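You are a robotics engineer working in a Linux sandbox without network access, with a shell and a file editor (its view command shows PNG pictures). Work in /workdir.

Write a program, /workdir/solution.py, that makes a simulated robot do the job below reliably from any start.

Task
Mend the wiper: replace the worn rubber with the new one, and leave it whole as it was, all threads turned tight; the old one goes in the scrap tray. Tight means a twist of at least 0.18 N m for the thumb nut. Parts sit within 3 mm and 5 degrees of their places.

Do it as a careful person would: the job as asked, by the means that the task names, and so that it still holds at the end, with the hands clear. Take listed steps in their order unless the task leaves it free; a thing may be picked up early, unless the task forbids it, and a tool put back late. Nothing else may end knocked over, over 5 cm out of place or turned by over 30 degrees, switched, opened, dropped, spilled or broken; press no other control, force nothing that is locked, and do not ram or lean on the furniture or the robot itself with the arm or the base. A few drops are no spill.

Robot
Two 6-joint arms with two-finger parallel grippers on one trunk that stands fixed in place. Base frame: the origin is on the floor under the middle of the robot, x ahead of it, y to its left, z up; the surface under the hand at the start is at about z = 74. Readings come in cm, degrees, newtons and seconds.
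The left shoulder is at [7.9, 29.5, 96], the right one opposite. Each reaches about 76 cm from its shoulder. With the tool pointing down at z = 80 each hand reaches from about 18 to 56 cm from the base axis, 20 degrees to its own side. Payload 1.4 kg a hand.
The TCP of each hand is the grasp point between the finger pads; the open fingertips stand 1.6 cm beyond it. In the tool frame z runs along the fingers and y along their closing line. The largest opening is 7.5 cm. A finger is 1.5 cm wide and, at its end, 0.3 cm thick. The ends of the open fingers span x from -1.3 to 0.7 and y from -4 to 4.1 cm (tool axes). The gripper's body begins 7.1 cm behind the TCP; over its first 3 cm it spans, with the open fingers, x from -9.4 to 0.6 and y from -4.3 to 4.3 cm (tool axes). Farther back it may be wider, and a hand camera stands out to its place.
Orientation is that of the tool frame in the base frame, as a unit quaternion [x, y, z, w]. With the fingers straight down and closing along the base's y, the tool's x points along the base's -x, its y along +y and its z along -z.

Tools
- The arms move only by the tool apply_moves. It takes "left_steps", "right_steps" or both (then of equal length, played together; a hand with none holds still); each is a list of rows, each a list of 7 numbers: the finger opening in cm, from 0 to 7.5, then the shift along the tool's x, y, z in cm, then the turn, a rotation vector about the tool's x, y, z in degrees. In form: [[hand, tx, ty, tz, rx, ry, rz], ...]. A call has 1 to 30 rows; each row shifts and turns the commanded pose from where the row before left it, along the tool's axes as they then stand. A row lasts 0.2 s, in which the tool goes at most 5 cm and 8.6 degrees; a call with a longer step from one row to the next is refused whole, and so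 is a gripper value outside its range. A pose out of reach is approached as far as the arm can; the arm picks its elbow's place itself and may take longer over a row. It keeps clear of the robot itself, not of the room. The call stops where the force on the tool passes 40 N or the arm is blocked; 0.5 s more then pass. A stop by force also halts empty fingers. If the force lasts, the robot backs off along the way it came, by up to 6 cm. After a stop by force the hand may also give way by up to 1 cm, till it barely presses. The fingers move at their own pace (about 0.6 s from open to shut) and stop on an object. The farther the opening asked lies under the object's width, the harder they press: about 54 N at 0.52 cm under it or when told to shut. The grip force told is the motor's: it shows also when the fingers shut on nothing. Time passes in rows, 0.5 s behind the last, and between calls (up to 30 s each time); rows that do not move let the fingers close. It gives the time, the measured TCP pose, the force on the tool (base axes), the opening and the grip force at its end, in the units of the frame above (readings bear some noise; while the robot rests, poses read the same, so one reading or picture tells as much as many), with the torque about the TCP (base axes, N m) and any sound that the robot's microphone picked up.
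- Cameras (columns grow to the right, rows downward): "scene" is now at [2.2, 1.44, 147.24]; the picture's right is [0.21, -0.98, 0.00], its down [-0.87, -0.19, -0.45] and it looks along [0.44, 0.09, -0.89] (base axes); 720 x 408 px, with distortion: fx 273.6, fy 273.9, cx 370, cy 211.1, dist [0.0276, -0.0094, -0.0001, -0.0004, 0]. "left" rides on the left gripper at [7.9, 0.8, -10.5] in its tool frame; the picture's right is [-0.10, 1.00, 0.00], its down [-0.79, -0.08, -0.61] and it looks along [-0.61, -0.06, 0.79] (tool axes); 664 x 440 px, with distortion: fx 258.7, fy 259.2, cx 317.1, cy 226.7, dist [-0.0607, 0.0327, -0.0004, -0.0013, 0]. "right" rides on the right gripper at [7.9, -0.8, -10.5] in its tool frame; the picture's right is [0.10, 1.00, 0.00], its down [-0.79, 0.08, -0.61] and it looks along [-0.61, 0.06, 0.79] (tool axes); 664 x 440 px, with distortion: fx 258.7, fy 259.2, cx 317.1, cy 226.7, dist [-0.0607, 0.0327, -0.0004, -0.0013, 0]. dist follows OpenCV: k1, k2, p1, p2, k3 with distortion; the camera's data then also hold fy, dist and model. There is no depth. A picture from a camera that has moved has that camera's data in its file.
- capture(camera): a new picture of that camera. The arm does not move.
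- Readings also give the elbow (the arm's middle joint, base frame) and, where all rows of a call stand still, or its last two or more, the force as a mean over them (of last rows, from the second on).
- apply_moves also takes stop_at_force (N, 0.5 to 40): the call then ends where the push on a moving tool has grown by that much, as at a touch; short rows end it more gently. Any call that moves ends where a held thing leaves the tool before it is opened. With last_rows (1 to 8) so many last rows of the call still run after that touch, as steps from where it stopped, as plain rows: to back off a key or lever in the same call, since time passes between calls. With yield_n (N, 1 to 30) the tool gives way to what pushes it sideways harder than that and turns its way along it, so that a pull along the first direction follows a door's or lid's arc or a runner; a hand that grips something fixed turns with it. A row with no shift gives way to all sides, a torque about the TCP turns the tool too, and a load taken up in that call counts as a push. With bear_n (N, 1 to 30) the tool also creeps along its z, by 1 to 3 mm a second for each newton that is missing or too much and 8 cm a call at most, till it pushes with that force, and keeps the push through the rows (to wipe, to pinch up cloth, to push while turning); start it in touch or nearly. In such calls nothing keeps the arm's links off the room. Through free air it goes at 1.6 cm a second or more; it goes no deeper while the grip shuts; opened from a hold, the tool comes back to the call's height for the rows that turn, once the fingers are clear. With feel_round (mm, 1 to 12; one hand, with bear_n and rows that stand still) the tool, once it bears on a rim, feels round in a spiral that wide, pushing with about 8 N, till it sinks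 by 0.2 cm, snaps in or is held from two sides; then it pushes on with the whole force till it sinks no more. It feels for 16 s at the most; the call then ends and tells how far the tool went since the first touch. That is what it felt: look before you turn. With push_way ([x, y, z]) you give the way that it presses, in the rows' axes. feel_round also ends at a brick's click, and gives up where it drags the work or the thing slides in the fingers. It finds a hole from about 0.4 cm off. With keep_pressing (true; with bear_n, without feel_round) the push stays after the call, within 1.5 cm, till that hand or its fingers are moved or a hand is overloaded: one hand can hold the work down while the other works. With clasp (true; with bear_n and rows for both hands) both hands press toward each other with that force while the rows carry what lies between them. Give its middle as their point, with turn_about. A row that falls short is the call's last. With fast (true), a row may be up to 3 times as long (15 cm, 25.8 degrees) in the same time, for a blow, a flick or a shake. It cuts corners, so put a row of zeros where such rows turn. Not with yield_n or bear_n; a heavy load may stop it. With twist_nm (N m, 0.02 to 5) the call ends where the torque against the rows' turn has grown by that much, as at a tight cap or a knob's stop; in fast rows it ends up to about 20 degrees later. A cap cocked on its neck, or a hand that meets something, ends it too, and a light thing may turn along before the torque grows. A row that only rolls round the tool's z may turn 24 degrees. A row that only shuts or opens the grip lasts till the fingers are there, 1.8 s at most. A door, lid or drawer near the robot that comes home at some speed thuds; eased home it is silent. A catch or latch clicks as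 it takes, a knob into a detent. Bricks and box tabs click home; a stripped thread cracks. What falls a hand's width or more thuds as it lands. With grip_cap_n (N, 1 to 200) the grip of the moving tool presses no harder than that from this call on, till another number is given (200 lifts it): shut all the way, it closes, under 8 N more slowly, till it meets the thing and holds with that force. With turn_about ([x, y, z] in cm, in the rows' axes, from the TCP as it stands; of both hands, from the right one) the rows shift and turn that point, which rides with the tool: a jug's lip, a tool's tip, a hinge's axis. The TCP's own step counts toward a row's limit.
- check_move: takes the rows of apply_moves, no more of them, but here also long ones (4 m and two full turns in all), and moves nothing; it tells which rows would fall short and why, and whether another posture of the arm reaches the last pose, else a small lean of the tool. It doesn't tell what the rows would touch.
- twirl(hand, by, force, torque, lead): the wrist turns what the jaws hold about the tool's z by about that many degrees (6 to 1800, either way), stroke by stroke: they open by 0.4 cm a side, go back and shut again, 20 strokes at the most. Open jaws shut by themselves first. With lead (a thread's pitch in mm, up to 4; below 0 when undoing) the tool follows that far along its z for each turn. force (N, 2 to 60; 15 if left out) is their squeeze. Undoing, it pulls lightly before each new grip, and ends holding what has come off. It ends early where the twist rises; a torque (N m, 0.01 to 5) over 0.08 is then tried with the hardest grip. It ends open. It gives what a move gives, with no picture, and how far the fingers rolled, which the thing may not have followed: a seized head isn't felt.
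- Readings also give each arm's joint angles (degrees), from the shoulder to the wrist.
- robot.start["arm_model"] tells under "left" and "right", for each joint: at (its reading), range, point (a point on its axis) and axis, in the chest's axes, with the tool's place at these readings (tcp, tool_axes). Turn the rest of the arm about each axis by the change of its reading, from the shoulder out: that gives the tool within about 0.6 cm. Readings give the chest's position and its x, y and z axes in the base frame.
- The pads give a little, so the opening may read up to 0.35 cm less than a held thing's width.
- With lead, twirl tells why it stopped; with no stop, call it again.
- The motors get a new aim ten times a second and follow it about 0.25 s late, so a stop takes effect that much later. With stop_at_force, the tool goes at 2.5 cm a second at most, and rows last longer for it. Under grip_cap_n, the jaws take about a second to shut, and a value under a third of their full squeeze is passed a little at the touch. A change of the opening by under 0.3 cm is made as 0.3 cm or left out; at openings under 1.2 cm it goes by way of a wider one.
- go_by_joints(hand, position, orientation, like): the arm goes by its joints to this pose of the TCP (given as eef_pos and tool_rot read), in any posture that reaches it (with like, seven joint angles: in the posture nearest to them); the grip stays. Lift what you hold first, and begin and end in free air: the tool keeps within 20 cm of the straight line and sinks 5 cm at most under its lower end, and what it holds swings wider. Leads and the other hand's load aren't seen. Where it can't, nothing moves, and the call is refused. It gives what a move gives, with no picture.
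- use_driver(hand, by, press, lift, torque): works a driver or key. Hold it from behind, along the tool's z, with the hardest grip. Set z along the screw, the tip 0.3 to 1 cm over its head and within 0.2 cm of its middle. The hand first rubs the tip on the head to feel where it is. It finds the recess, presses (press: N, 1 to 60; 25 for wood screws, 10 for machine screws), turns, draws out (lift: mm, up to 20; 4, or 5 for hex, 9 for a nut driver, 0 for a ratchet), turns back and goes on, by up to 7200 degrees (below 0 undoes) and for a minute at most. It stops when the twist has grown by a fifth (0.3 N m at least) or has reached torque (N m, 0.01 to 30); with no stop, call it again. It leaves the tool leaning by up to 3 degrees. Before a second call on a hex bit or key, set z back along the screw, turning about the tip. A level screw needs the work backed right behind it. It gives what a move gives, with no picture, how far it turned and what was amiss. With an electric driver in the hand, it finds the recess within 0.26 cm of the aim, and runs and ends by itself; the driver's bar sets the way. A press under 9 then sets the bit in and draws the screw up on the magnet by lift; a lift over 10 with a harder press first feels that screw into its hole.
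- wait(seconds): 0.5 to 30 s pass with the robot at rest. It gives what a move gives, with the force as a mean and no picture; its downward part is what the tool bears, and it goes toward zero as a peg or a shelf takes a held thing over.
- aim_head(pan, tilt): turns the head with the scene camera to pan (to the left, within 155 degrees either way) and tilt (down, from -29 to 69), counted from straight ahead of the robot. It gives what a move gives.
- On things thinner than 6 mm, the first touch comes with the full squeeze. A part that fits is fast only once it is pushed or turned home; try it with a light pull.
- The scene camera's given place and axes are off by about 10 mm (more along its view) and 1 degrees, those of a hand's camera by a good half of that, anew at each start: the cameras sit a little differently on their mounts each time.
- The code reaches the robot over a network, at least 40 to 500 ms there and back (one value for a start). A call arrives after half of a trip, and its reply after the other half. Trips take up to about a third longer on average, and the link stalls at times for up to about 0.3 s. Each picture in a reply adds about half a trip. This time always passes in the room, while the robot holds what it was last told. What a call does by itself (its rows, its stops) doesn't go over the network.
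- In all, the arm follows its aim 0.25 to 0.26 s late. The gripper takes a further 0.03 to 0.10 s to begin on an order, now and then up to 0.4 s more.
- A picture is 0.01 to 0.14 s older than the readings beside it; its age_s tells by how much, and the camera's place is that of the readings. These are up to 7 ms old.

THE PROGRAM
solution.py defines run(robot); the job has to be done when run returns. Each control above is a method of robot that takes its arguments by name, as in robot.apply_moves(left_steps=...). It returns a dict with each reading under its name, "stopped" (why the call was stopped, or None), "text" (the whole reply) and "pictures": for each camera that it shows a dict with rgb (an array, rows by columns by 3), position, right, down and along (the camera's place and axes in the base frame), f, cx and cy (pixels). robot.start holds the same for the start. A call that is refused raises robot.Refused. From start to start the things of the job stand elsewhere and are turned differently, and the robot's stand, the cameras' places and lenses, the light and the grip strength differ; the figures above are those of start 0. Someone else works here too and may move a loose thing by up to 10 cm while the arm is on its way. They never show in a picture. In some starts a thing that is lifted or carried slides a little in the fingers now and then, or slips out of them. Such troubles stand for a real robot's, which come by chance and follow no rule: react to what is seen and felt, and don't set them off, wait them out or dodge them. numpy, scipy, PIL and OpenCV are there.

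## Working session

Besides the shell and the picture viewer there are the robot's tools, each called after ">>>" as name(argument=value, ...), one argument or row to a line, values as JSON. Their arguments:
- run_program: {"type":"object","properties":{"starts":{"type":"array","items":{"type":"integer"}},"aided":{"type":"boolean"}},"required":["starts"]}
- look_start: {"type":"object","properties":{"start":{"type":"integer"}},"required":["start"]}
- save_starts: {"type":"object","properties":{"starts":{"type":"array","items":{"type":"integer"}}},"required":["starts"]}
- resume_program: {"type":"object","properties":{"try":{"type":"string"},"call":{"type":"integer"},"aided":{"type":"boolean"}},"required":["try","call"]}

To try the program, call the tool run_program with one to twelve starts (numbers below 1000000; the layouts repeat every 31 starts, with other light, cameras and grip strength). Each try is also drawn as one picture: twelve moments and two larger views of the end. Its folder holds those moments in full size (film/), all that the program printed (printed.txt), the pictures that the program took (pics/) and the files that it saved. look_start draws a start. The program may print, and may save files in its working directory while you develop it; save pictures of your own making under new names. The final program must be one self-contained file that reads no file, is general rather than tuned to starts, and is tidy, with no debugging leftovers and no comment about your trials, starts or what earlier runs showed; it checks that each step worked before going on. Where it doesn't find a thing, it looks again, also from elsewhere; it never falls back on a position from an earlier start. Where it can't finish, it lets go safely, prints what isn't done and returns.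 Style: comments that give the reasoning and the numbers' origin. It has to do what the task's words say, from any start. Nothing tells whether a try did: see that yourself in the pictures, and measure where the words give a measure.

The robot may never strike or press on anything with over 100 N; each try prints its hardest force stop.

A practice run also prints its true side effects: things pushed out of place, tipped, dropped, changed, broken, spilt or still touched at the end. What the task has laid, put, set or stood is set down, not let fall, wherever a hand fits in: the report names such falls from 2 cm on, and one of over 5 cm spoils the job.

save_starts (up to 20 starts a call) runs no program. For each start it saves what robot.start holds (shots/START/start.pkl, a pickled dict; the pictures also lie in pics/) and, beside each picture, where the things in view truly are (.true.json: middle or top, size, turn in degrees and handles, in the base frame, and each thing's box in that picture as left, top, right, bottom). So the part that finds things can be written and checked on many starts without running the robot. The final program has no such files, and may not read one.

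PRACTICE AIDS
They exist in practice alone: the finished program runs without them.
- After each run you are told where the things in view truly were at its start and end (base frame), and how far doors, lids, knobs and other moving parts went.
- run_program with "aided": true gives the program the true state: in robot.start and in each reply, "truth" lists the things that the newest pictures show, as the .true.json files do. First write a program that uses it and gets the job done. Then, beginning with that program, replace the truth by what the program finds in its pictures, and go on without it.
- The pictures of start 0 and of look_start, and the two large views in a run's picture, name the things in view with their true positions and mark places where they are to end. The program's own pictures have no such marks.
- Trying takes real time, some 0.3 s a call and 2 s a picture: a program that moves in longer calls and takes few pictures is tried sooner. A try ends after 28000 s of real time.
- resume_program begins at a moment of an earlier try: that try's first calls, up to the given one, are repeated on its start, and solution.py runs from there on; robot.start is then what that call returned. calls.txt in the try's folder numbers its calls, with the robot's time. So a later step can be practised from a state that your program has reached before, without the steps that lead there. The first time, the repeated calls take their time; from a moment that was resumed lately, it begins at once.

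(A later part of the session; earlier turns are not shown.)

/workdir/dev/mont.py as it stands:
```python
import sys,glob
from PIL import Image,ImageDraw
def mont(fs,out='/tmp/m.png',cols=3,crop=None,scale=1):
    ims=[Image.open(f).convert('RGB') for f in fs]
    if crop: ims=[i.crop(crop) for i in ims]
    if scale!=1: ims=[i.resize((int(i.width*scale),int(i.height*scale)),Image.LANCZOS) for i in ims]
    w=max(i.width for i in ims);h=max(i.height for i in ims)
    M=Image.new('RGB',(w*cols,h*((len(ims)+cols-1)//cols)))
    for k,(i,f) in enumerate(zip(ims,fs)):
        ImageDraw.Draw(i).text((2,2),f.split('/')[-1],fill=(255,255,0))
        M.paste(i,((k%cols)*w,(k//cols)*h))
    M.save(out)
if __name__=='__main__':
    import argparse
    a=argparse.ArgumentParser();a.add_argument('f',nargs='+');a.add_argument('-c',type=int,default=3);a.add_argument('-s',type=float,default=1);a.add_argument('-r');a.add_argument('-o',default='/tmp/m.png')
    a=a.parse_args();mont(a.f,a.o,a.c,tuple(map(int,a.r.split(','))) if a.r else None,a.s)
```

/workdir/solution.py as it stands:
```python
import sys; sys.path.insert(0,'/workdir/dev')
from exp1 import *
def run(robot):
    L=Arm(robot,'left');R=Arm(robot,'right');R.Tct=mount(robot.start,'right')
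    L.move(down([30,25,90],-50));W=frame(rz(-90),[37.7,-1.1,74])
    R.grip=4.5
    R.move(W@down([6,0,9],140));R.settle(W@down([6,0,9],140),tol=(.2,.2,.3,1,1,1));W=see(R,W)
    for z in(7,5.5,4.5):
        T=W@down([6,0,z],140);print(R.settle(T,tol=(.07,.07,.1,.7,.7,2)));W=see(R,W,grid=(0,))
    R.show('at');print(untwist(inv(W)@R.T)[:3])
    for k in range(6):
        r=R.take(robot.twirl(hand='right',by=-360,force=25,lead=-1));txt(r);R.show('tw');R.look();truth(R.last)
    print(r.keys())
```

>>> run_program(
  starts=[10],
  aided=true,
)

```text
start 10: the program ran to its end; ended at 140 s after 77 calls; force stops 0; side effects: none; picture: runs/011_start10/film.png
truly, at the start (base frame, cm): wiper handle middle [40.7, -1.1, 75.8], turned -90.0 degrees; new rubber middle [51.9, -28.2, 75.0], turned -125.0 degrees; clamp bar middle [37.7, -1.1, 76.0], turned -90.0 degrees; thumb nut middle [37.7, 4.9, 77.2], turned -90.0 degrees; thumb nut middle [37.7, -7.1, 77.2], turned -90.0 degrees; worn rubber middle [36.7, -1.1, 75.0], turned -90.0 degrees; scrap top [53.3, 24.6, 74.4], turned -79.0 degrees; spare rubber board middle [52.0, -22.3, 74.3], turned -94.0 degrees; scrap tray middle [53.3, 24.6, 75.1], turned -79.0 degrees
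truly, at the end (base frame, cm): wiper handle middle [40.6, -1.1, 75.8], turned -91.0 degrees; new rubber middle [51.9, -28.2, 75.0], turned -125.0 degrees; clamp bar middle [37.6, -1.0, 76.0], turned -91.0 degrees; thumb nut middle [37.7, 5.0, 77.2], turned -91.0 degrees; thumb nut middle [37.5, -7.0, 77.3], turned -16.0 degrees; worn rubber middle [36.7, -1.0, 75.0], turned -91.0 degrees; scrap top [53.3, 24.6, 74.4], turned -79.0 degrees; spare rubber board middle [52.0, -22.3, 74.3], turned -94.0 degrees; scrap tray middle [53.3, 24.6, 75.1], turned -79.0 degrees; wiper leaflet middle [78.5, 2.5, 87.3], turned -90.0 degrees
, and hold nothing
tw 131.4 p [38.12 -7.42 79.85] cmd-p [-0.53 -0.04 -1.38  3.75 -1.01 81.66] F [0.01 0.12 0.4 ] [ 0.    0.02 -0.01] w 0.0 1.3 the jaws are shut, and hold nothing
   T; wiper [40.6, -1.1, 75.8] y-91 t0; clamp [37.6, -1.0, 76.0] y-91 t0; thumb [37.7, 5.0, 77.2] y-91 t0; thumb [37.5, -7.0, 77.3] y-16 t0; worn  [36.7, -1.0, 75.0] y-91 t0
   > fingers rolled: 0.0 / strokes: 0 / stopped: the jaws are shut, and hold nothing
tw 133.6 p [38.12 -7.42 79.84] cmd-p [-0.53 -0.04 -1.37  3.74 -1.   81.66] F [0.04 0.16 0.5 ] [-0.01 -0.01  0.01] w 0.0 0.9 the jaws are shut, and hold nothing
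   T; wiper [40.6, -1.1, 75.8] y-91 t0; clamp [37.6, -1.0, 76.0] y-91 t0; thumb [37.7, 5.0, 77.2] y-91 t0; thumb [37.5, -7.0, 77.3] y-16 t0; worn  [36.7, -1.0, 75.0] y-91 t0
   > fingers rolled: 0.0 / strokes: 0 / stopped: the jaws are shut, and hold nothing
tw 135.8 p [38.11 -7.42 79.84] cmd-p [-0.52 -0.04 -1.37  3.75 -1.01 81.66] F [-0.04  0.26  0.26] [-0.03  0.02  0.02] w 0.0 1.7 the jaws are shut, and hold nothing
   T; wiper [40.6, -1.1, 75.8] y-91 t0; clamp [37.6, -1.0, 76.0] y-91 t0; thumb [37.7, 5.0, 77.2] y-91 t0; thumb [37.5, -7.0, 77.3] y-16 t0; worn  [36.7, -1.0, 75.0] y-91 t0
   > fingers rolled: 0.0 / strokes: 0 / stopped: the jaws are shut, and hold nothing
tw 138.0 p [38.11 -7.43 79.83] cmd-p [-0.52 -0.03 -1.36  3.77 -1.01 81.66] F [0.13 0.41 0.44] [-0.01  0.02  0.02] w 0.0 1.2 the jaws are shut, and hold nothing
   T; wiper [40.6, -1.1, 75.8] y-91 t0; clamp [37.6, -1.0, 76.0] y-91 t0; thumb [37.7, 5.0, 77.2] y-91 t0; thumb [37.5, -7.0, 77.3] y-16 t0; worn  [36.7, -1.0, 75.0] y-91 t0
   > fingers rolled: 0.0 / strokes: 0 / stopped: the jaws are shut, and hold nothing
tw 140.2 p [38.11 -7.43 79.83] cmd-p [-0.52 -0.03 -1.36  3.77 -1.01 81.66] F [0.02 0.17 0.36] [-0.03  0.06  0.01] w 0.0 1.5 the jaws are shut, and hold nothing
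   T; wiper [40.6, -1.1, 75.8] y-91 t0; clamp [37.6, -1.0, 76.0] y-91 t0; thumb [37.7, 5.0, 77.2] y-91 t0; thumb [37.5, -7.0, 77.3] y-16 t0; worn  [36.7, -1.0, 75.0] y-91 t0
dict_keys(['stopped', 'text', 'time_s', 'left_eef_pos', 'left_tool_rot', 'left_force', 'left_mean force', 'left_moment', 'left_gripper_width', 'left_finger_force', 'left_joint angles', 'left_elbow', 'right_eef_pos', 'right_tool_rot', 'right_force', 'right_mean force', 'right_moment', 'right_gripper_width', 'right_finger_force', 'right_joint angles', 'right_elbow', 'chest position', 'chest axes', 'head pan, tilt', 'fingers rolled', 'strokes', 'truth', 'pictures'])
```

```bash
cd /workdir; d=$(ls -d runs/* | tail -1); head -c 3000 $d/printed.txt; python3 dev/mont.py $(ls $d/pics/*right.png | tail -n 8) -c 4 -r 130,60,530,360 -s 1.2
```

```text
  see [-0.42 -0.52 -0.02  0.3   0.89 -2.85] 0.90
25
  see [ 0.21 -0.04 -0.    0.2   0.33 -0.14] 0.90
25
  see [ 0.01  0.08 -0.05 -0.09  1.33 -0.01] 0.95
8
  see [ 0.09 -0.06  0.03  0.03  0.16 -0.06] 0.94
at 74.5 p [37.43 -7.59 78.36] cmd-p [ 0.16  0.13  0.11  0.19 -0.27  0.  ] F [-1.2  0.7 -0.5] [-0.03  0.02 -0.03] w 4.5 0.0 None
[ 5.92 -0.06  4.44]
   > fingers rolled: -91.0 / strokes: 3 / stopped: the grip shut on nothing
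tw 129.2 p [38.12 -7.41 79.86] cmd-p [-0.53 -0.05 -1.39  3.74 -1.01 81.65] F [0.18 0.11 0.42] [-0.01  0.01 -0.02] w 0.0 1.7 the grip shut on nothing
   T; wiper [40.6, -1.1, 75.8] y-91 t0; clamp [37.6, -1.0, 76.0] y-91 t0; thumb [37.7, 5.0, 77.2] y-91 t0; thumb [37.5, -7.0, 77.3] y-16 t0; worn  [36.7, -1.0, 75.0] y-91 t0
   > fingers rolled: 0.0 / strokes: 0 / stopped: the jaws are shut, and hold nothing
tw 131.4 p [38.12 -7.42 79.85] cmd-p [-0.53 -0.04 -1.38  3.75 -1.01 81.66] F [0.01 0.12 0.4 ] [ 0.    0.02 -0.01] w 0.0 1.3 the jaws are shut, and hold nothing
   T; wiper [40.6, -1.1, 75.8] y-91 t0; clamp [37.6, -1.0, 76.0] y-91 t0; thumb [37.7, 5.0, 77.2] y-91 t0; thumb [37.5, -7.0, 77.3] y-16 t0; worn  [36.7, -1.0, 75.0] y-91 t0
   > fingers rolled: 0.0 / strokes: 0 / stopped: the jaws are shut, and hold nothing
tw 133.6 p [38.12 -7.42 79.84] cmd-p [-0.53 -0.04 -1.37  3.74 -1.   81.66] F [0.04 0.16 0.5 ] [-0.01 -0.01  0.01] w 0.0 0.9 the jaws are shut, and hold nothing
   T; wiper [40.6, -1.1, 75.8] y-91 t0; clamp [37.6, -1.0, 76.0] y-91 t0; thumb [37.7, 5.0, 77.2] y-91 t0; thumb [37.5, -7.0, 77.3] y-16 t0; worn  [36.7, -1.0, 75.0] y-91 t0
   > fingers rolled: 0.0 / strokes: 0 / stopped: the jaws are shut, and hold nothing
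tw 135.8 p [38.11 -7.42 79.84] cmd-p [-0.52 -0.04 -1.37  3.75 -1.01 81.66] F [-0.04  0.26  0.26] [-0.03  0.02  0.02] w 0.0 1.7 the jaws are shut, and hold nothing
   T; wiper [40.6, -1.1, 75.8] y-91 t0; clamp [37.6, -1.0, 76.0] y-91 t0; thumb [37.7, 5.0, 77.2] y-91 t0; thumb [37.5, -7.0, 77.3] y-16 t0; worn  [36.7, -1.0, 75.0] y-91 t0
   > fingers rolled: 0.0 / strokes: 0 / stopped: the jaws are shut, and hold nothing
tw 138.0 p [38.11 -7.43 79.83] cmd-p [-0.52 -0.03 -1.36  3.77 -1.01 81.66] F [0.13 0.41 0.44] [-0.01  0.02  0.02] w 0.0 1.2 the jaws are shut, and hold nothing
   T; wiper [40.6, -1.1, 75.8] y-91 t0; clamp [37.6, -1.0, 76.0] y-91 t0; thumb [37.7, 5.0, 77.2] y-91 t0; thumb [37.5, -7.0, 77.3] y-16 t0; worn  [36.7, -1.0, 75.0] y-91 t0
   > fingers rolled: 0.0 / strokes: 0 / stopped: the jaws are shut, and hold nothing
tw 140.2 p [38.11 -7.43 79.83] cmd-p [-0.52 -0.03 -1.36  3.77 -1.01 81.66] F [0.02 0.17 0.36] [-0.03  0.06  0.01] w 0.0 1.5 the jaws are shut, and hold nothing
   T; wiper [40.6, -1.1, 75.8] y-91 t0; clamp [37.6, -1.0, 76.0] y-91 t0; thumb [37.7, 5.0, 77.2] y-91 t0; thumb [37.5, -7.0, 77.3] y-16 t0; worn  [36.7, -1.0, 75.0] y-91 t0
dict_keys(['stopped', 'text', 'time_s', 'left_eef_pos', 'left_tool_rot', 'left_force', 'left_mean force', 'left_moment', 'left_gripper_width', 'left_fi
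```

View /tmp/m.png

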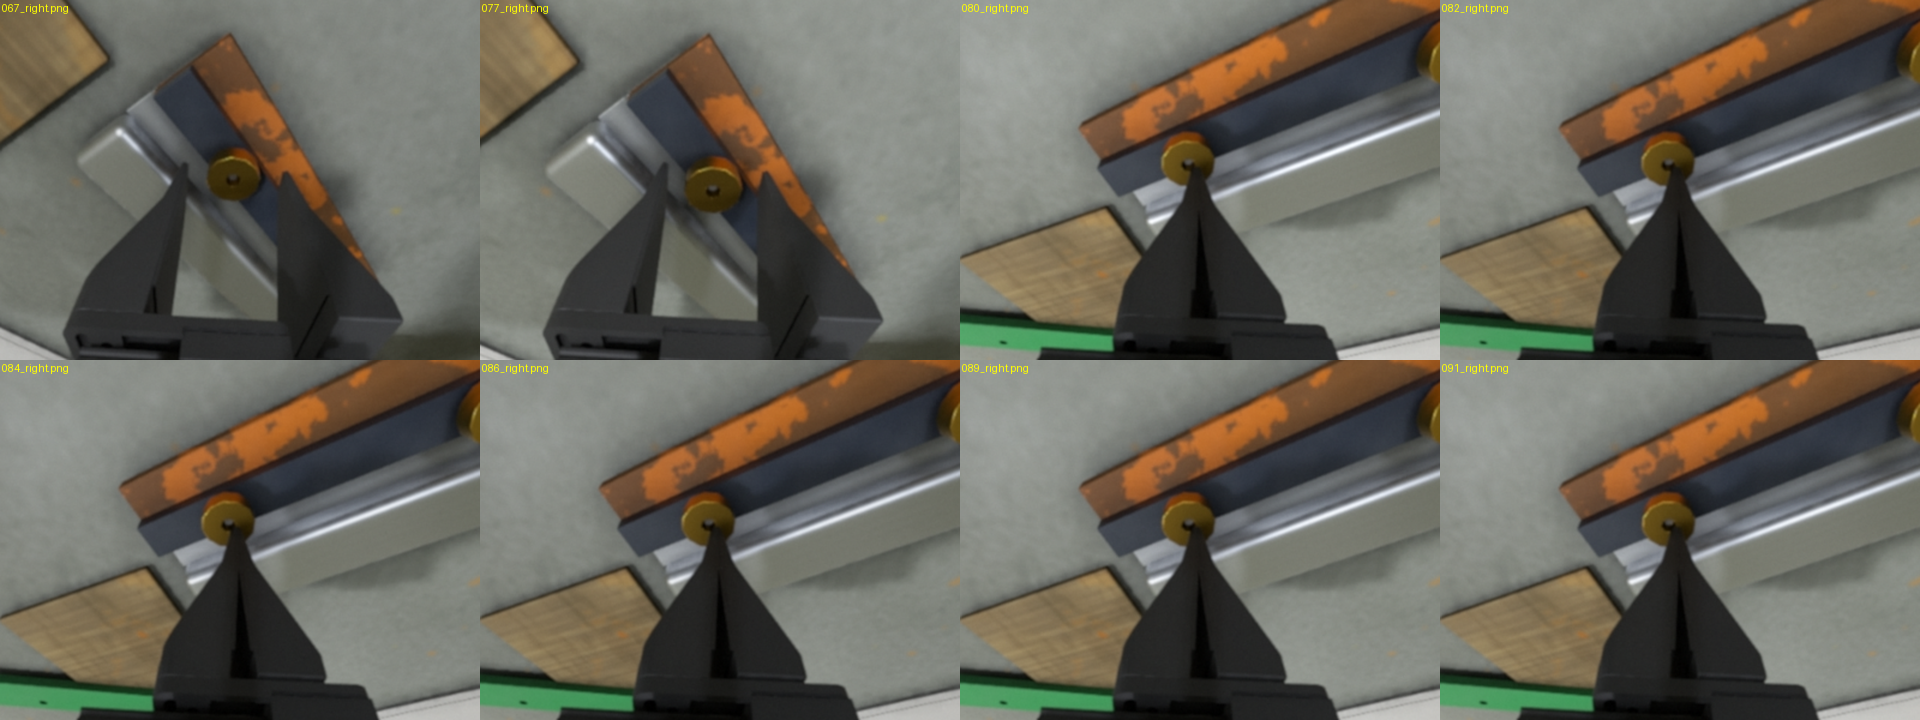

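```bash
cd /workdir; ls; ls dev; ls runs | tail -5; wc -l dev/*.py solution.py; cat dev/kin.py dev/arm1.py dev/exp1.py
```

```text
dev
pics
runs
shots
solution.py
start0
__pycache__
arm1.py
base.py
exp1.py
finger.pkl
finger2.pkl
fingerfit.py
fingerfit2.py
kin.py
mont.py
vis0.py
vis1.py
008_start10
009_start1
009_start10
010_start10
011_start10
   54 dev/arm1.py
   42 dev/base.py
   25 dev/exp1.py
   70 dev/fingerfit.py
   54 dev/fingerfit2.py
   35 dev/kin.py
   16 dev/mont.py
   40 dev/vis0.py
   73 dev/vis1.py
   13 solution.py
  422 total
import numpy as np
from scipy.spatial.transform import Rotation as Rot
J=[0,1,3,4,5,6]
def rotm(v):
    t=np.linalg.norm(v)
    if t<1e-12: return np.eye(3)
    k=v/t;K=np.array([[0,-k[2],k[1]],[k[2],0,-k[0]],[-k[1],k[0],0]])
    return np.eye(3)+np.sin(t)*K+(1-np.cos(t))*K@K
def rotv(R): return Rot.from_matrix(R).as_rotvec()
class Kin:
    def __init__(s,start,h):
        m=start['arm_model'][h]; c=np.array(start['chest position'])
        s.q0=np.array(m['at'])[J]; s.lim=np.array(m['range'])[J]
        s.pt=np.array(m['point'])[J]+c; s.ax=np.array(m['axis'])[J]; s.ax/=np.linalg.norm(s.ax,axis=1)[:,None]
        s.p0=np.array(m['tcp'])+c; s.R0=Rot.from_matrix(np.array(m['tool_axes']).T).as_matrix()
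    def fk(s,q,jac=False):
        R=np.eye(3);t=np.zeros(3);A=[];P=[]
        for i in range(6):
            A.append(R@s.ax[i]);P.append(R@s.pt[i]+t)
            Ri=rotm(s.ax[i]*np.radians(q[i]-s.q0[i]))
            t=t+R@(s.pt[i]-Ri@s.pt[i]);R=R@Ri
        p=R@s.p0+t
        if jac:
            A=np.array(A);P=np.array(P)
            return p,R@s.R0,np.vstack([np.cross(A,p-P).T*np.pi/180,A.T])
        return p,R@s.R0
    def ik(s,p,R,q):
        q=np.array(q,float)
        for i in range(40):
            a,A,Jm=s.fk(q,True)
            e=np.r_[p-a,np.degrees(rotv(R@A.T))]
            if np.abs(e).max()<1e-4: break
            d=np.linalg.solve(Jm.T@Jm+1e-5*np.eye(6),Jm.T@e)
            q+=d*min(1,20/np.abs(d).max())
        return q
from vis1 import *
from kin import *
import itertools,pickle
np.set_printoptions(suppress=True,linewidth=200,precision=2)
BAND=np.array([.45,1.8,.95,.95,.75,.7]);GAIN=np.array([.55,.9,.85,.7,.55,.55]);JERK=np.array([.04,.15,.2,.08,.04,.04])
SUBSETS=[np.array(s,bool) for s in itertools.product((0,1),repeat=6) if any(s)]
def down(p,yaw,pitch=0): return frame(rz(yaw)@np.diag([-1.,1,-1])@rotm(np.radians([0,pitch,0])),p)
def gap(A,B): return np.r_[B[:3,3]-A[:3,3],np.degrees(rotv(B[:3,:3]@A[:3,:3].T))]
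class Arm:
    def __init__(s,robot,h):
        s.robot=robot;s.h=h;s.K=Kin(robot.start,h);s.log=[];s.cmd=tool(robot.start,h);s.take(robot.start);s.grip=7.5
        s.thr=np.array([BAND,BAND]);s.mid=np.array([0,0,-.4,0,0,0.]);s.known=True
    def take(s,r):
        s.r=r;h=s.h;q=np.array(r[h+'_joint angles'])[J];T=tool(r,h);a,A,Jm=s.K.fk(q,True)
        w=np.array([100]*3+[15]*3)
        s.q=q+np.linalg.lstsq(np.vstack([Jm*w[:,None],np.eye(6)*25]),np.r_[gap(frame(A,a),T)*w,np.zeros(6)],rcond=None)[0]
        s.T=frame(s.K.fk(s.q)[1],T[:3,3]);s.Jm=Jm;s.width=r[h+'_gripper_width']
        s.F=np.array(r.get(h+'_mean force',r[h+'_force']));s.M=np.array(r[h+'_moment'])
        s.tau=Jm.T@np.r_[s.F*.01*180/np.pi,s.M]
        return r
    def fk(s,q): p,R=s.K.fk(q);return frame(R,p)
    def ik(s,T,q=None): return s.K.ik(T[:3,3],T[:3,:3],s.q if q is None else q)
    def play(s,Ts,**k):
        rows=[]
        for T in Ts: rows.append([float(s.grip),*map(float,untwist(inv(s.cmd)@T))]);s.cmd=T
        r=s.take(s.robot.apply_moves(**{s.h+'_steps':rows},**k));s.log.append((s.ik(s.cmd),s.q,s.tau,s.known));return r
    def move(s,T,step=3,**k):
        g=gap(s.cmd,T);n=int(max(1,np.ceil(np.linalg.norm(g[:3])/step),np.ceil(np.linalg.norm(g[3:])/7.5)));A=s.cmd
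        Ts=[frame(rotm(np.radians(g[3:])*t)@A[:3,:3],A[:3,3]+g[:3]*t) for t in np.arange(1,n+1)/n]
        for i in range(0,n,30): r=s.play(Ts[i:i+30],**k)
        return r
    def settle(s,T,tol=(.05,.05,.15,1,1,1),at=(0,0,0),tries=25,verbose=False):
        tol=np.array(tol,float);O=frame(p=at)
        for it in range(tries):
            e=gap(s.T@O,T@O)/tol
            if verbose: print('   ',it,e*tol)
            if np.abs(e).max()<1: return it
            Jm=s.Jm.copy();Jm[:3]+=np.cross(Jm[3:].T*np.pi/180,s.T[:3,:3]@O[:3,3]).T;Jm/=tol[:,None]
            lev=(Jm**2).sum(0);best=None
            for m in SUBSETS:
                A=Jm[:,m];d=np.zeros(6);d[m]=np.linalg.solve(A.T@A+np.diag(.01*lev[m]),A.T@e)
                c=((e-Jm@d)**2).sum()+(lev*(JERK**2+(.1*d)**2))[m].sum()
                if best is None or c<best[0]:best=c,d
            d=best[1];sg=np.sign(d);k=(sg>0).astype(int);j=np.arange(6);q=s.q
            a=sg*(s.thr[k,j]+np.minimum(np.abs(d),1)*(.85/GAIN-1)+np.abs(d))
            s.play([s.fk(q+s.mid+a)]*2+[s.fk(q+s.mid+d)],fast=True)
            m=(s.q-q)*sg;miss=np.clip((.85*np.abs(d)-m)/GAIN,-.5,.5)
            miss=np.where(m<.25*np.abs(d),np.maximum(miss,.2*BAND),miss)
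            s.thr[k,j]=np.where(sg!=0,np.clip(s.thr[k,j]+.6*miss,.2*BAND,2.2*BAND),s.thr[k,j])
        return tries
    def look(s):
        s.last=s.robot.capture(camera=s.h);return View(s.last['pictures'][s.h])
    def show(s,tag=''):
        print(tag,s.r['time_s'],'p',s.T[:3,3],'cmd-p',gap(s.T,s.cmd),'F',s.F,s.M,'w',s.width,s.r[s.h+'_finger_force'],s.r['stopped'])
from arm1 import *
F_,X_,T0_=pickle.load(open('/workdir/dev/finger2.pkl','rb'))
NB=[(np.array([s-1.3,-1.3,2.5]),np.array([s+1.3,1.3,4])) for s in(-6,6)]
def wedges(eye,nuts=(-6,6)):
    r=box_edges(RUB,eye,ORANGE,top=True);r=r[r[:,1]<-1.3];b=box_edges(BAR,eye,DARK)
    E=np.vstack([r,b]);h=hidden(E[:,:3],eye,BAR)|hidden(E[:,:3],eye,GRIP)
    for n in NB: h|=hidden(E[:,:3],eye,n)
    o=[E[~h]]
    for s in nuts:
        t=ring([s,0,4],1.27,YEL);f=((eye-t[:,:3])*t[:,6:9]).sum(1)<0;o.append(t[f])
        o.append(ring([s,0,4],.3,-YEL,8))
    return np.vstack(o)
def mount(start,h):
    k=20+(h=='right');return twist(X_[k])@T0_[k]
def truth(r,names=('wiper handle','thumb nut','clamp bar','worn rubber')):
    t=r['truth'];t=t['things'] if isinstance(t,dict) else t
    print('   T',*['%s %s y%.0f t%s'%(x['name'][:5],x['centre'],x['yaw'],x['tilt']) for x in t if x['name'] in names],sep='; ')
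def see(A,W,edges=wedges,sd=(1,1,1,3,3,3),grid=(-1,0,1)):
    v=A.look();mask=hand_mask(v,A.Tct,A.width);c=W[:3,3]
    po=lambda x:A.Tct@inv(A.T)@frame(rotm(np.radians(x[3:]))@W[:3,:3],c+x[:3])
    x,i=max((fit(v,po,[dx,dy,0,0,0,0],sd,edges,mask,x0=np.zeros(6)) for dx in grid for dy in grid),key=lambda t:t[1]['share'])
    print('  see',x,'%.2f'%i['share']);A.v=v;A.info=i
    return A.T@inv(A.Tct)@po(x)
def txt(r):
    print('   >',' / '.join(l for l in r['text'].split('\n') if not l.startswith(('left_','right_','chest','head','time'))))
```

```bash
cd /workdir; cat dev/vis0.py dev/vis1.py; cat solution.py
```

```text
import numpy as np, cv2
from kin import rotm, rotv
from scipy.spatial.transform import Rotation as Rot
def frame(R=np.eye(3),p=(0,0,0)):
    T=np.eye(4);T[:3,:3]=R;T[:3,3]=p;return T
def inv(T): return frame(T[:3,:3].T,-T[:3,:3].T@T[:3,3])
def ap(T,P): return np.asarray(P,float)@T[:3,:3].T+T[:3,3]
def rz(a): return rotm(np.radians([0,0,a]))
def twist(x): return frame(rotm(np.radians(x[3:6])),x[:3])
def untwist(T): return np.r_[T[:3,3],np.degrees(rotv(T[:3,:3]))]
def tool(r,h): return frame(Rot.from_quat(r[h+'_tool_rot']).as_matrix(),r[h+'_eef_pos'])
class View:
    def __init__(s,pic):
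        s.rgb=pic['rgb'];s.img=s.rgb.astype(np.float32)
        s.T=frame(Rot.from_matrix(np.array([pic['right'],pic['down'],pic['along']]).T).as_matrix(),pic['position'])
        s.f=np.array([pic['f'],pic.get('fy',pic['f'])]);s.c=np.array([pic['cx'],pic['cy']]);s.dist=np.array(pic.get('dist',np.zeros(5)),float)
        s.h,s.w=s.rgb.shape[:2]
    def px(s,P):
        P=np.asarray(P,float);z=np.maximum(P[...,2],.5);x=P[...,0]/z;y=P[...,1]/z
        k1,k2,p1,p2,k3=s.dist;r=np.minimum(x*x+y*y,3.);k=1+r*(k1+r*(k2+r*k3))
        return np.stack([x*k+2*p1*x*y+p2*(r+2*x*x),y*k+p1*(r+2*y*y)+2*p2*x*y],-1)*s.f+s.c
    def ray(s,uv):
        K=np.array([[s.f[0],0,s.c[0]],[0,s.f[1],s.c[1]],[0,0,1]])
        n=cv2.undistortPointsIter(np.asarray(uv,float).reshape(-1,1,2),K,s.dist,None,None,(1,12,0)).reshape(-1,2)
        return np.c_[n,np.ones(len(n))]
    def sample(s,img,uv):
        uv=uv.astype(np.float32)
        return cv2.remap(img,uv[...,0],uv[...,1],cv2.INTER_CUBIC,borderMode=cv2.BORDER_REPLICATE)
def find_edges(v,img,uv,n,reach,feat,least):
    """offset along n of the steepest fall of the feature"""
    s=np.arange(-reach-1,reach+1.01,.5);t=np.c_[-n[:,1],n[:,0]]
    prof=sum(v.sample(img,uv[:,None]+s[None,:,None]*n[:,None]+k*t[:,None]) for k in(-1,0,1))/3
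    f=np.einsum('ijk,ik->ij',prof,np.broadcast_to(feat,(len(uv),3)))
    g=(f[:,:-3]-f[:,3:])/1.5;s=(s[:-3]+s[3:])/2
    peak=(g[:,1:-1]>=g[:,:-2])&(g[:,1:-1]>g[:,2:])
    sc=np.where(peak,np.sqrt(np.maximum(g[:,1:-1],0))*np.exp(-.5*(s[1:-1]/reach)**2),0)
    k=sc.argmax(1)+1;i=np.arange(len(uv))
    a,b,c=g[i,k-1],g[i,k],g[i,k+1]
    d=s[k]+.25*(a-c)/np.minimum(a-2*b+c,-1e-6)
    return d,(sc.max(1)>0)&(b>least),b
from vis0 import *
FINGER=np.array([[-3.985,.172,-2.331],[-1.758,.02,.128],[-.465,.013,1.537],[.544,.022,1.565],[.637,.265,1.556],[.623,.763,-1.161],[.62,2.295,-4.808]])
RUB=(np.array([-11,-3.25,.6]),np.array([11,1.25,1.5]))
BAR=(np.array([-11,-1.1,1.5]),np.array([11,1.1,2.5]))
GRIP=(np.array([-11,3.7,0]),np.array([11,7.6,3]))
ORANGE=np.array([1,0,-1.]);DARK=np.array([-1,0,.6]);YEL=np.array([.3,.7,-1]);GREEN=np.array([-1,1,0.])
def line(a,b,out,feat,step=.5):
    a=np.array(a,float);b=np.array(b,float);n=max(2,int(np.linalg.norm(b-a)/step))
    P=a+np.linspace(.25/np.linalg.norm(b-a),1-.25/np.linalg.norm(b-a),n)[:,None]*(b-a)
    return np.c_[P,np.tile(np.r_[b-a,out,feat],(n,1))]
def ring(c,r,feat,n=24):
    a=np.arange(n)*2*np.pi/n;o=np.c_[np.cos(a),np.sin(a),0*a]
    return np.c_[c+r*o,-o[:,1],o[:,0],0*a,o,np.tile(feat,(n,1))]
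def box_edges(box,eye,feat,top=False):
    lo,hi=box;B=np.array(box);out=[]
    for i in range(3):
        j,k=(i+1)%3,(i+2)%3
        for sj in(0,1):
            for sk in(0,1):
                a=lo.copy();a[j]=B[sj,j];a[k]=B[sk,k];b=a.copy();b[i]=hi[i]
                vj=(eye[j]-a[j])*(2*sj-1)>0;vk=(eye[k]-a[k])*(2*sk-1)>0
                o=np.zeros(3);o[j]=2*sj-1;o[k]=2*sk-1
                if top:
                    if i!=2 and a[2]==hi[2]: o[2]=0;out.append(line(a,b,o,feat))
                elif vj!=vk: out.append(line(a,b,o,feat))
    return np.vstack(out)
def hidden(P,eye,box):
    d=eye-P;d=np.where(np.abs(d)<1e-9,1e-9,d)
    t=np.stack([(box[0]-P)/d,(box[1]-P)/d]);a=t.min(0).max(1);b=t.max(0).min(1)
    return (b>a+1e-4)&(b>.01)&(a<1)
def hand_mask(v,Tct,wd,grow=3):
    m=np.zeros((v.h,v.w),np.uint8)
    for sg in(1,-1):
        F=np.vstack([[-8,0,-4],FINGER,[.6,3,-6.5],[.6,-wd/2,-6.5],[-8,-wd/2,-6.5]])
        uv=v.px(ap(Tct,(F+[0,wd/2,0])*[1,sg,1]));cv2.fillPoly(m,[uv.round().astype(np.int32)],1)
    m[int(v.px(ap(Tct,[0.6,0,-5.8]))[1]):]=1
    return cv2.dilate(m,np.ones((2*grow+1,)*2,np.uint8))
def edge_terms(v,T,E,reach,mask,least=3):
    Pc=ap(T,E[:,:3]);uv=v.px(Pc)
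    ok=(Pc[:,2]>2)&(uv>4).all(1)&(uv<[v.w-5,v.h-5]).all(1)
    if mask is not None: ok[ok]=mask[uv[ok,1].astype(int),uv[ok,0].astype(int)]==0
    E=E[ok];uv=uv[ok]
    if len(E)==0: return E,uv,uv,uv[:,0],uv[:,0]>0
    t=v.px(ap(T,E[:,:3]+.001*E[:,3:6]))-uv;t/=np.linalg.norm(t,axis=1)[:,None]+1e-12
    n=np.c_[t[:,1],-t[:,0]];n*=np.where((n*(v.px(ap(T,E[:,:3]+.01*E[:,6:9]))-uv)).sum(1)<0,-1,1)[:,None]
    d,good,b=find_edges(v,v.img,uv,n,reach,E[:,9:12],least)
    return E,uv,n,d,good
def fit(v,pose_of,x,sd,edges_of,mask,reaches=(10,7,5,3,2,2,1.5),x0=None):
    x=np.array(x,float);x0=x.copy() if x0 is None else x0;W=np.diag(1/np.array(sd,float)**2)
    for reach in reaches:
        T=pose_of(x);E,uv,n,d,good=edge_terms(v,T,edges_of(inv(T)[:3,3]),reach,mask)
        Jm=np.array([((v.px(ap(pose_of(x+e),E[:,:3]))-uv)*n).sum(1)/1e-3 for e in np.eye(len(x))*1e-3]).T
        dx=np.zeros(len(x));sg=max(.4,reach/4)
        for _ in range(4):
            w=good/(1+((d-Jm@dx)/sg)**2)/max(.7,sg)**2
            H=Jm.T@(Jm*w[:,None])+W;dx=np.linalg.solve(H,Jm.T@(w*d)+W@(x0-x))
        x+=dx
    r=d-Jm@dx
    return x,dict(uv=uv,n=n,d=d,r=r,good=good,E=E,H=H,share=(good&(np.abs(r)<.8)).mean() if len(r) else 0)
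def overlay(v,infos,s=3,pad=15,box=None):
    from PIL import Image,ImageDraw
    U=np.vstack([i['uv'] for i in infos])
    if box is None: box=(*(U.min(0)-pad).astype(int),*(U.max(0)+pad).astype(int))
    im=Image.fromarray(v.rgb).crop(box).resize(((box[2]-box[0])*s,(box[3]-box[1])*s),Image.BICUBIC);dr=ImageDraw.Draw(im)
    for i in infos:
        for u,n,d,r,g in zip(i['uv'],i['n'],i['d'],i['r'],i['good']):
            a=(u+n*(d-r)+.5-box[:2])*s;b=(u+n*d+.5-box[:2])*s
            if g: dr.line([tuple(a),tuple(b)],fill='magenta')
            dr.ellipse([a[0]-1,a[1]-1,a[0]+1,a[1]+1],fill='cyan' if g and abs(r)<.8 else 'red')
    return im
def chroma(v):
    L=np.log(cv2.GaussianBlur(v.img,(0,0),.8)+6);a=L[...,0]-L[...,1];b=L[...,2]-L[...,1]
    return a-np.median(a),b-np.median(b[:v.h//2])
import sys; sys.path.insert(0,'/workdir/dev')
from exp1 import *
def run(robot):
    L=Arm(robot,'left');R=Arm(robot,'right');R.Tct=mount(robot.start,'right')
    L.move(down([30,25,90],-50));W=frame(rz(-90),[37.7,-1.1,74])
    R.grip=4.5
    R.move(W@down([6,0,9],140));R.settle(W@down([6,0,9],140),tol=(.2,.2,.3,1,1,1));W=see(R,W)
    for z in(7,5.5,4.5):
        T=W@down([6,0,z],140);print(R.settle(T,tol=(.07,.07,.1,.7,.7,2)));W=see(R,W,grid=(0,))
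    R.show('at');print(untwist(inv(W)@R.T)[:3])
    for k in range(6):
        r=R.take(robot.twirl(hand='right',by=-360,force=25,lead=-1));txt(r);R.show('tw');R.look();truth(R.last)
    print(r.keys())
```

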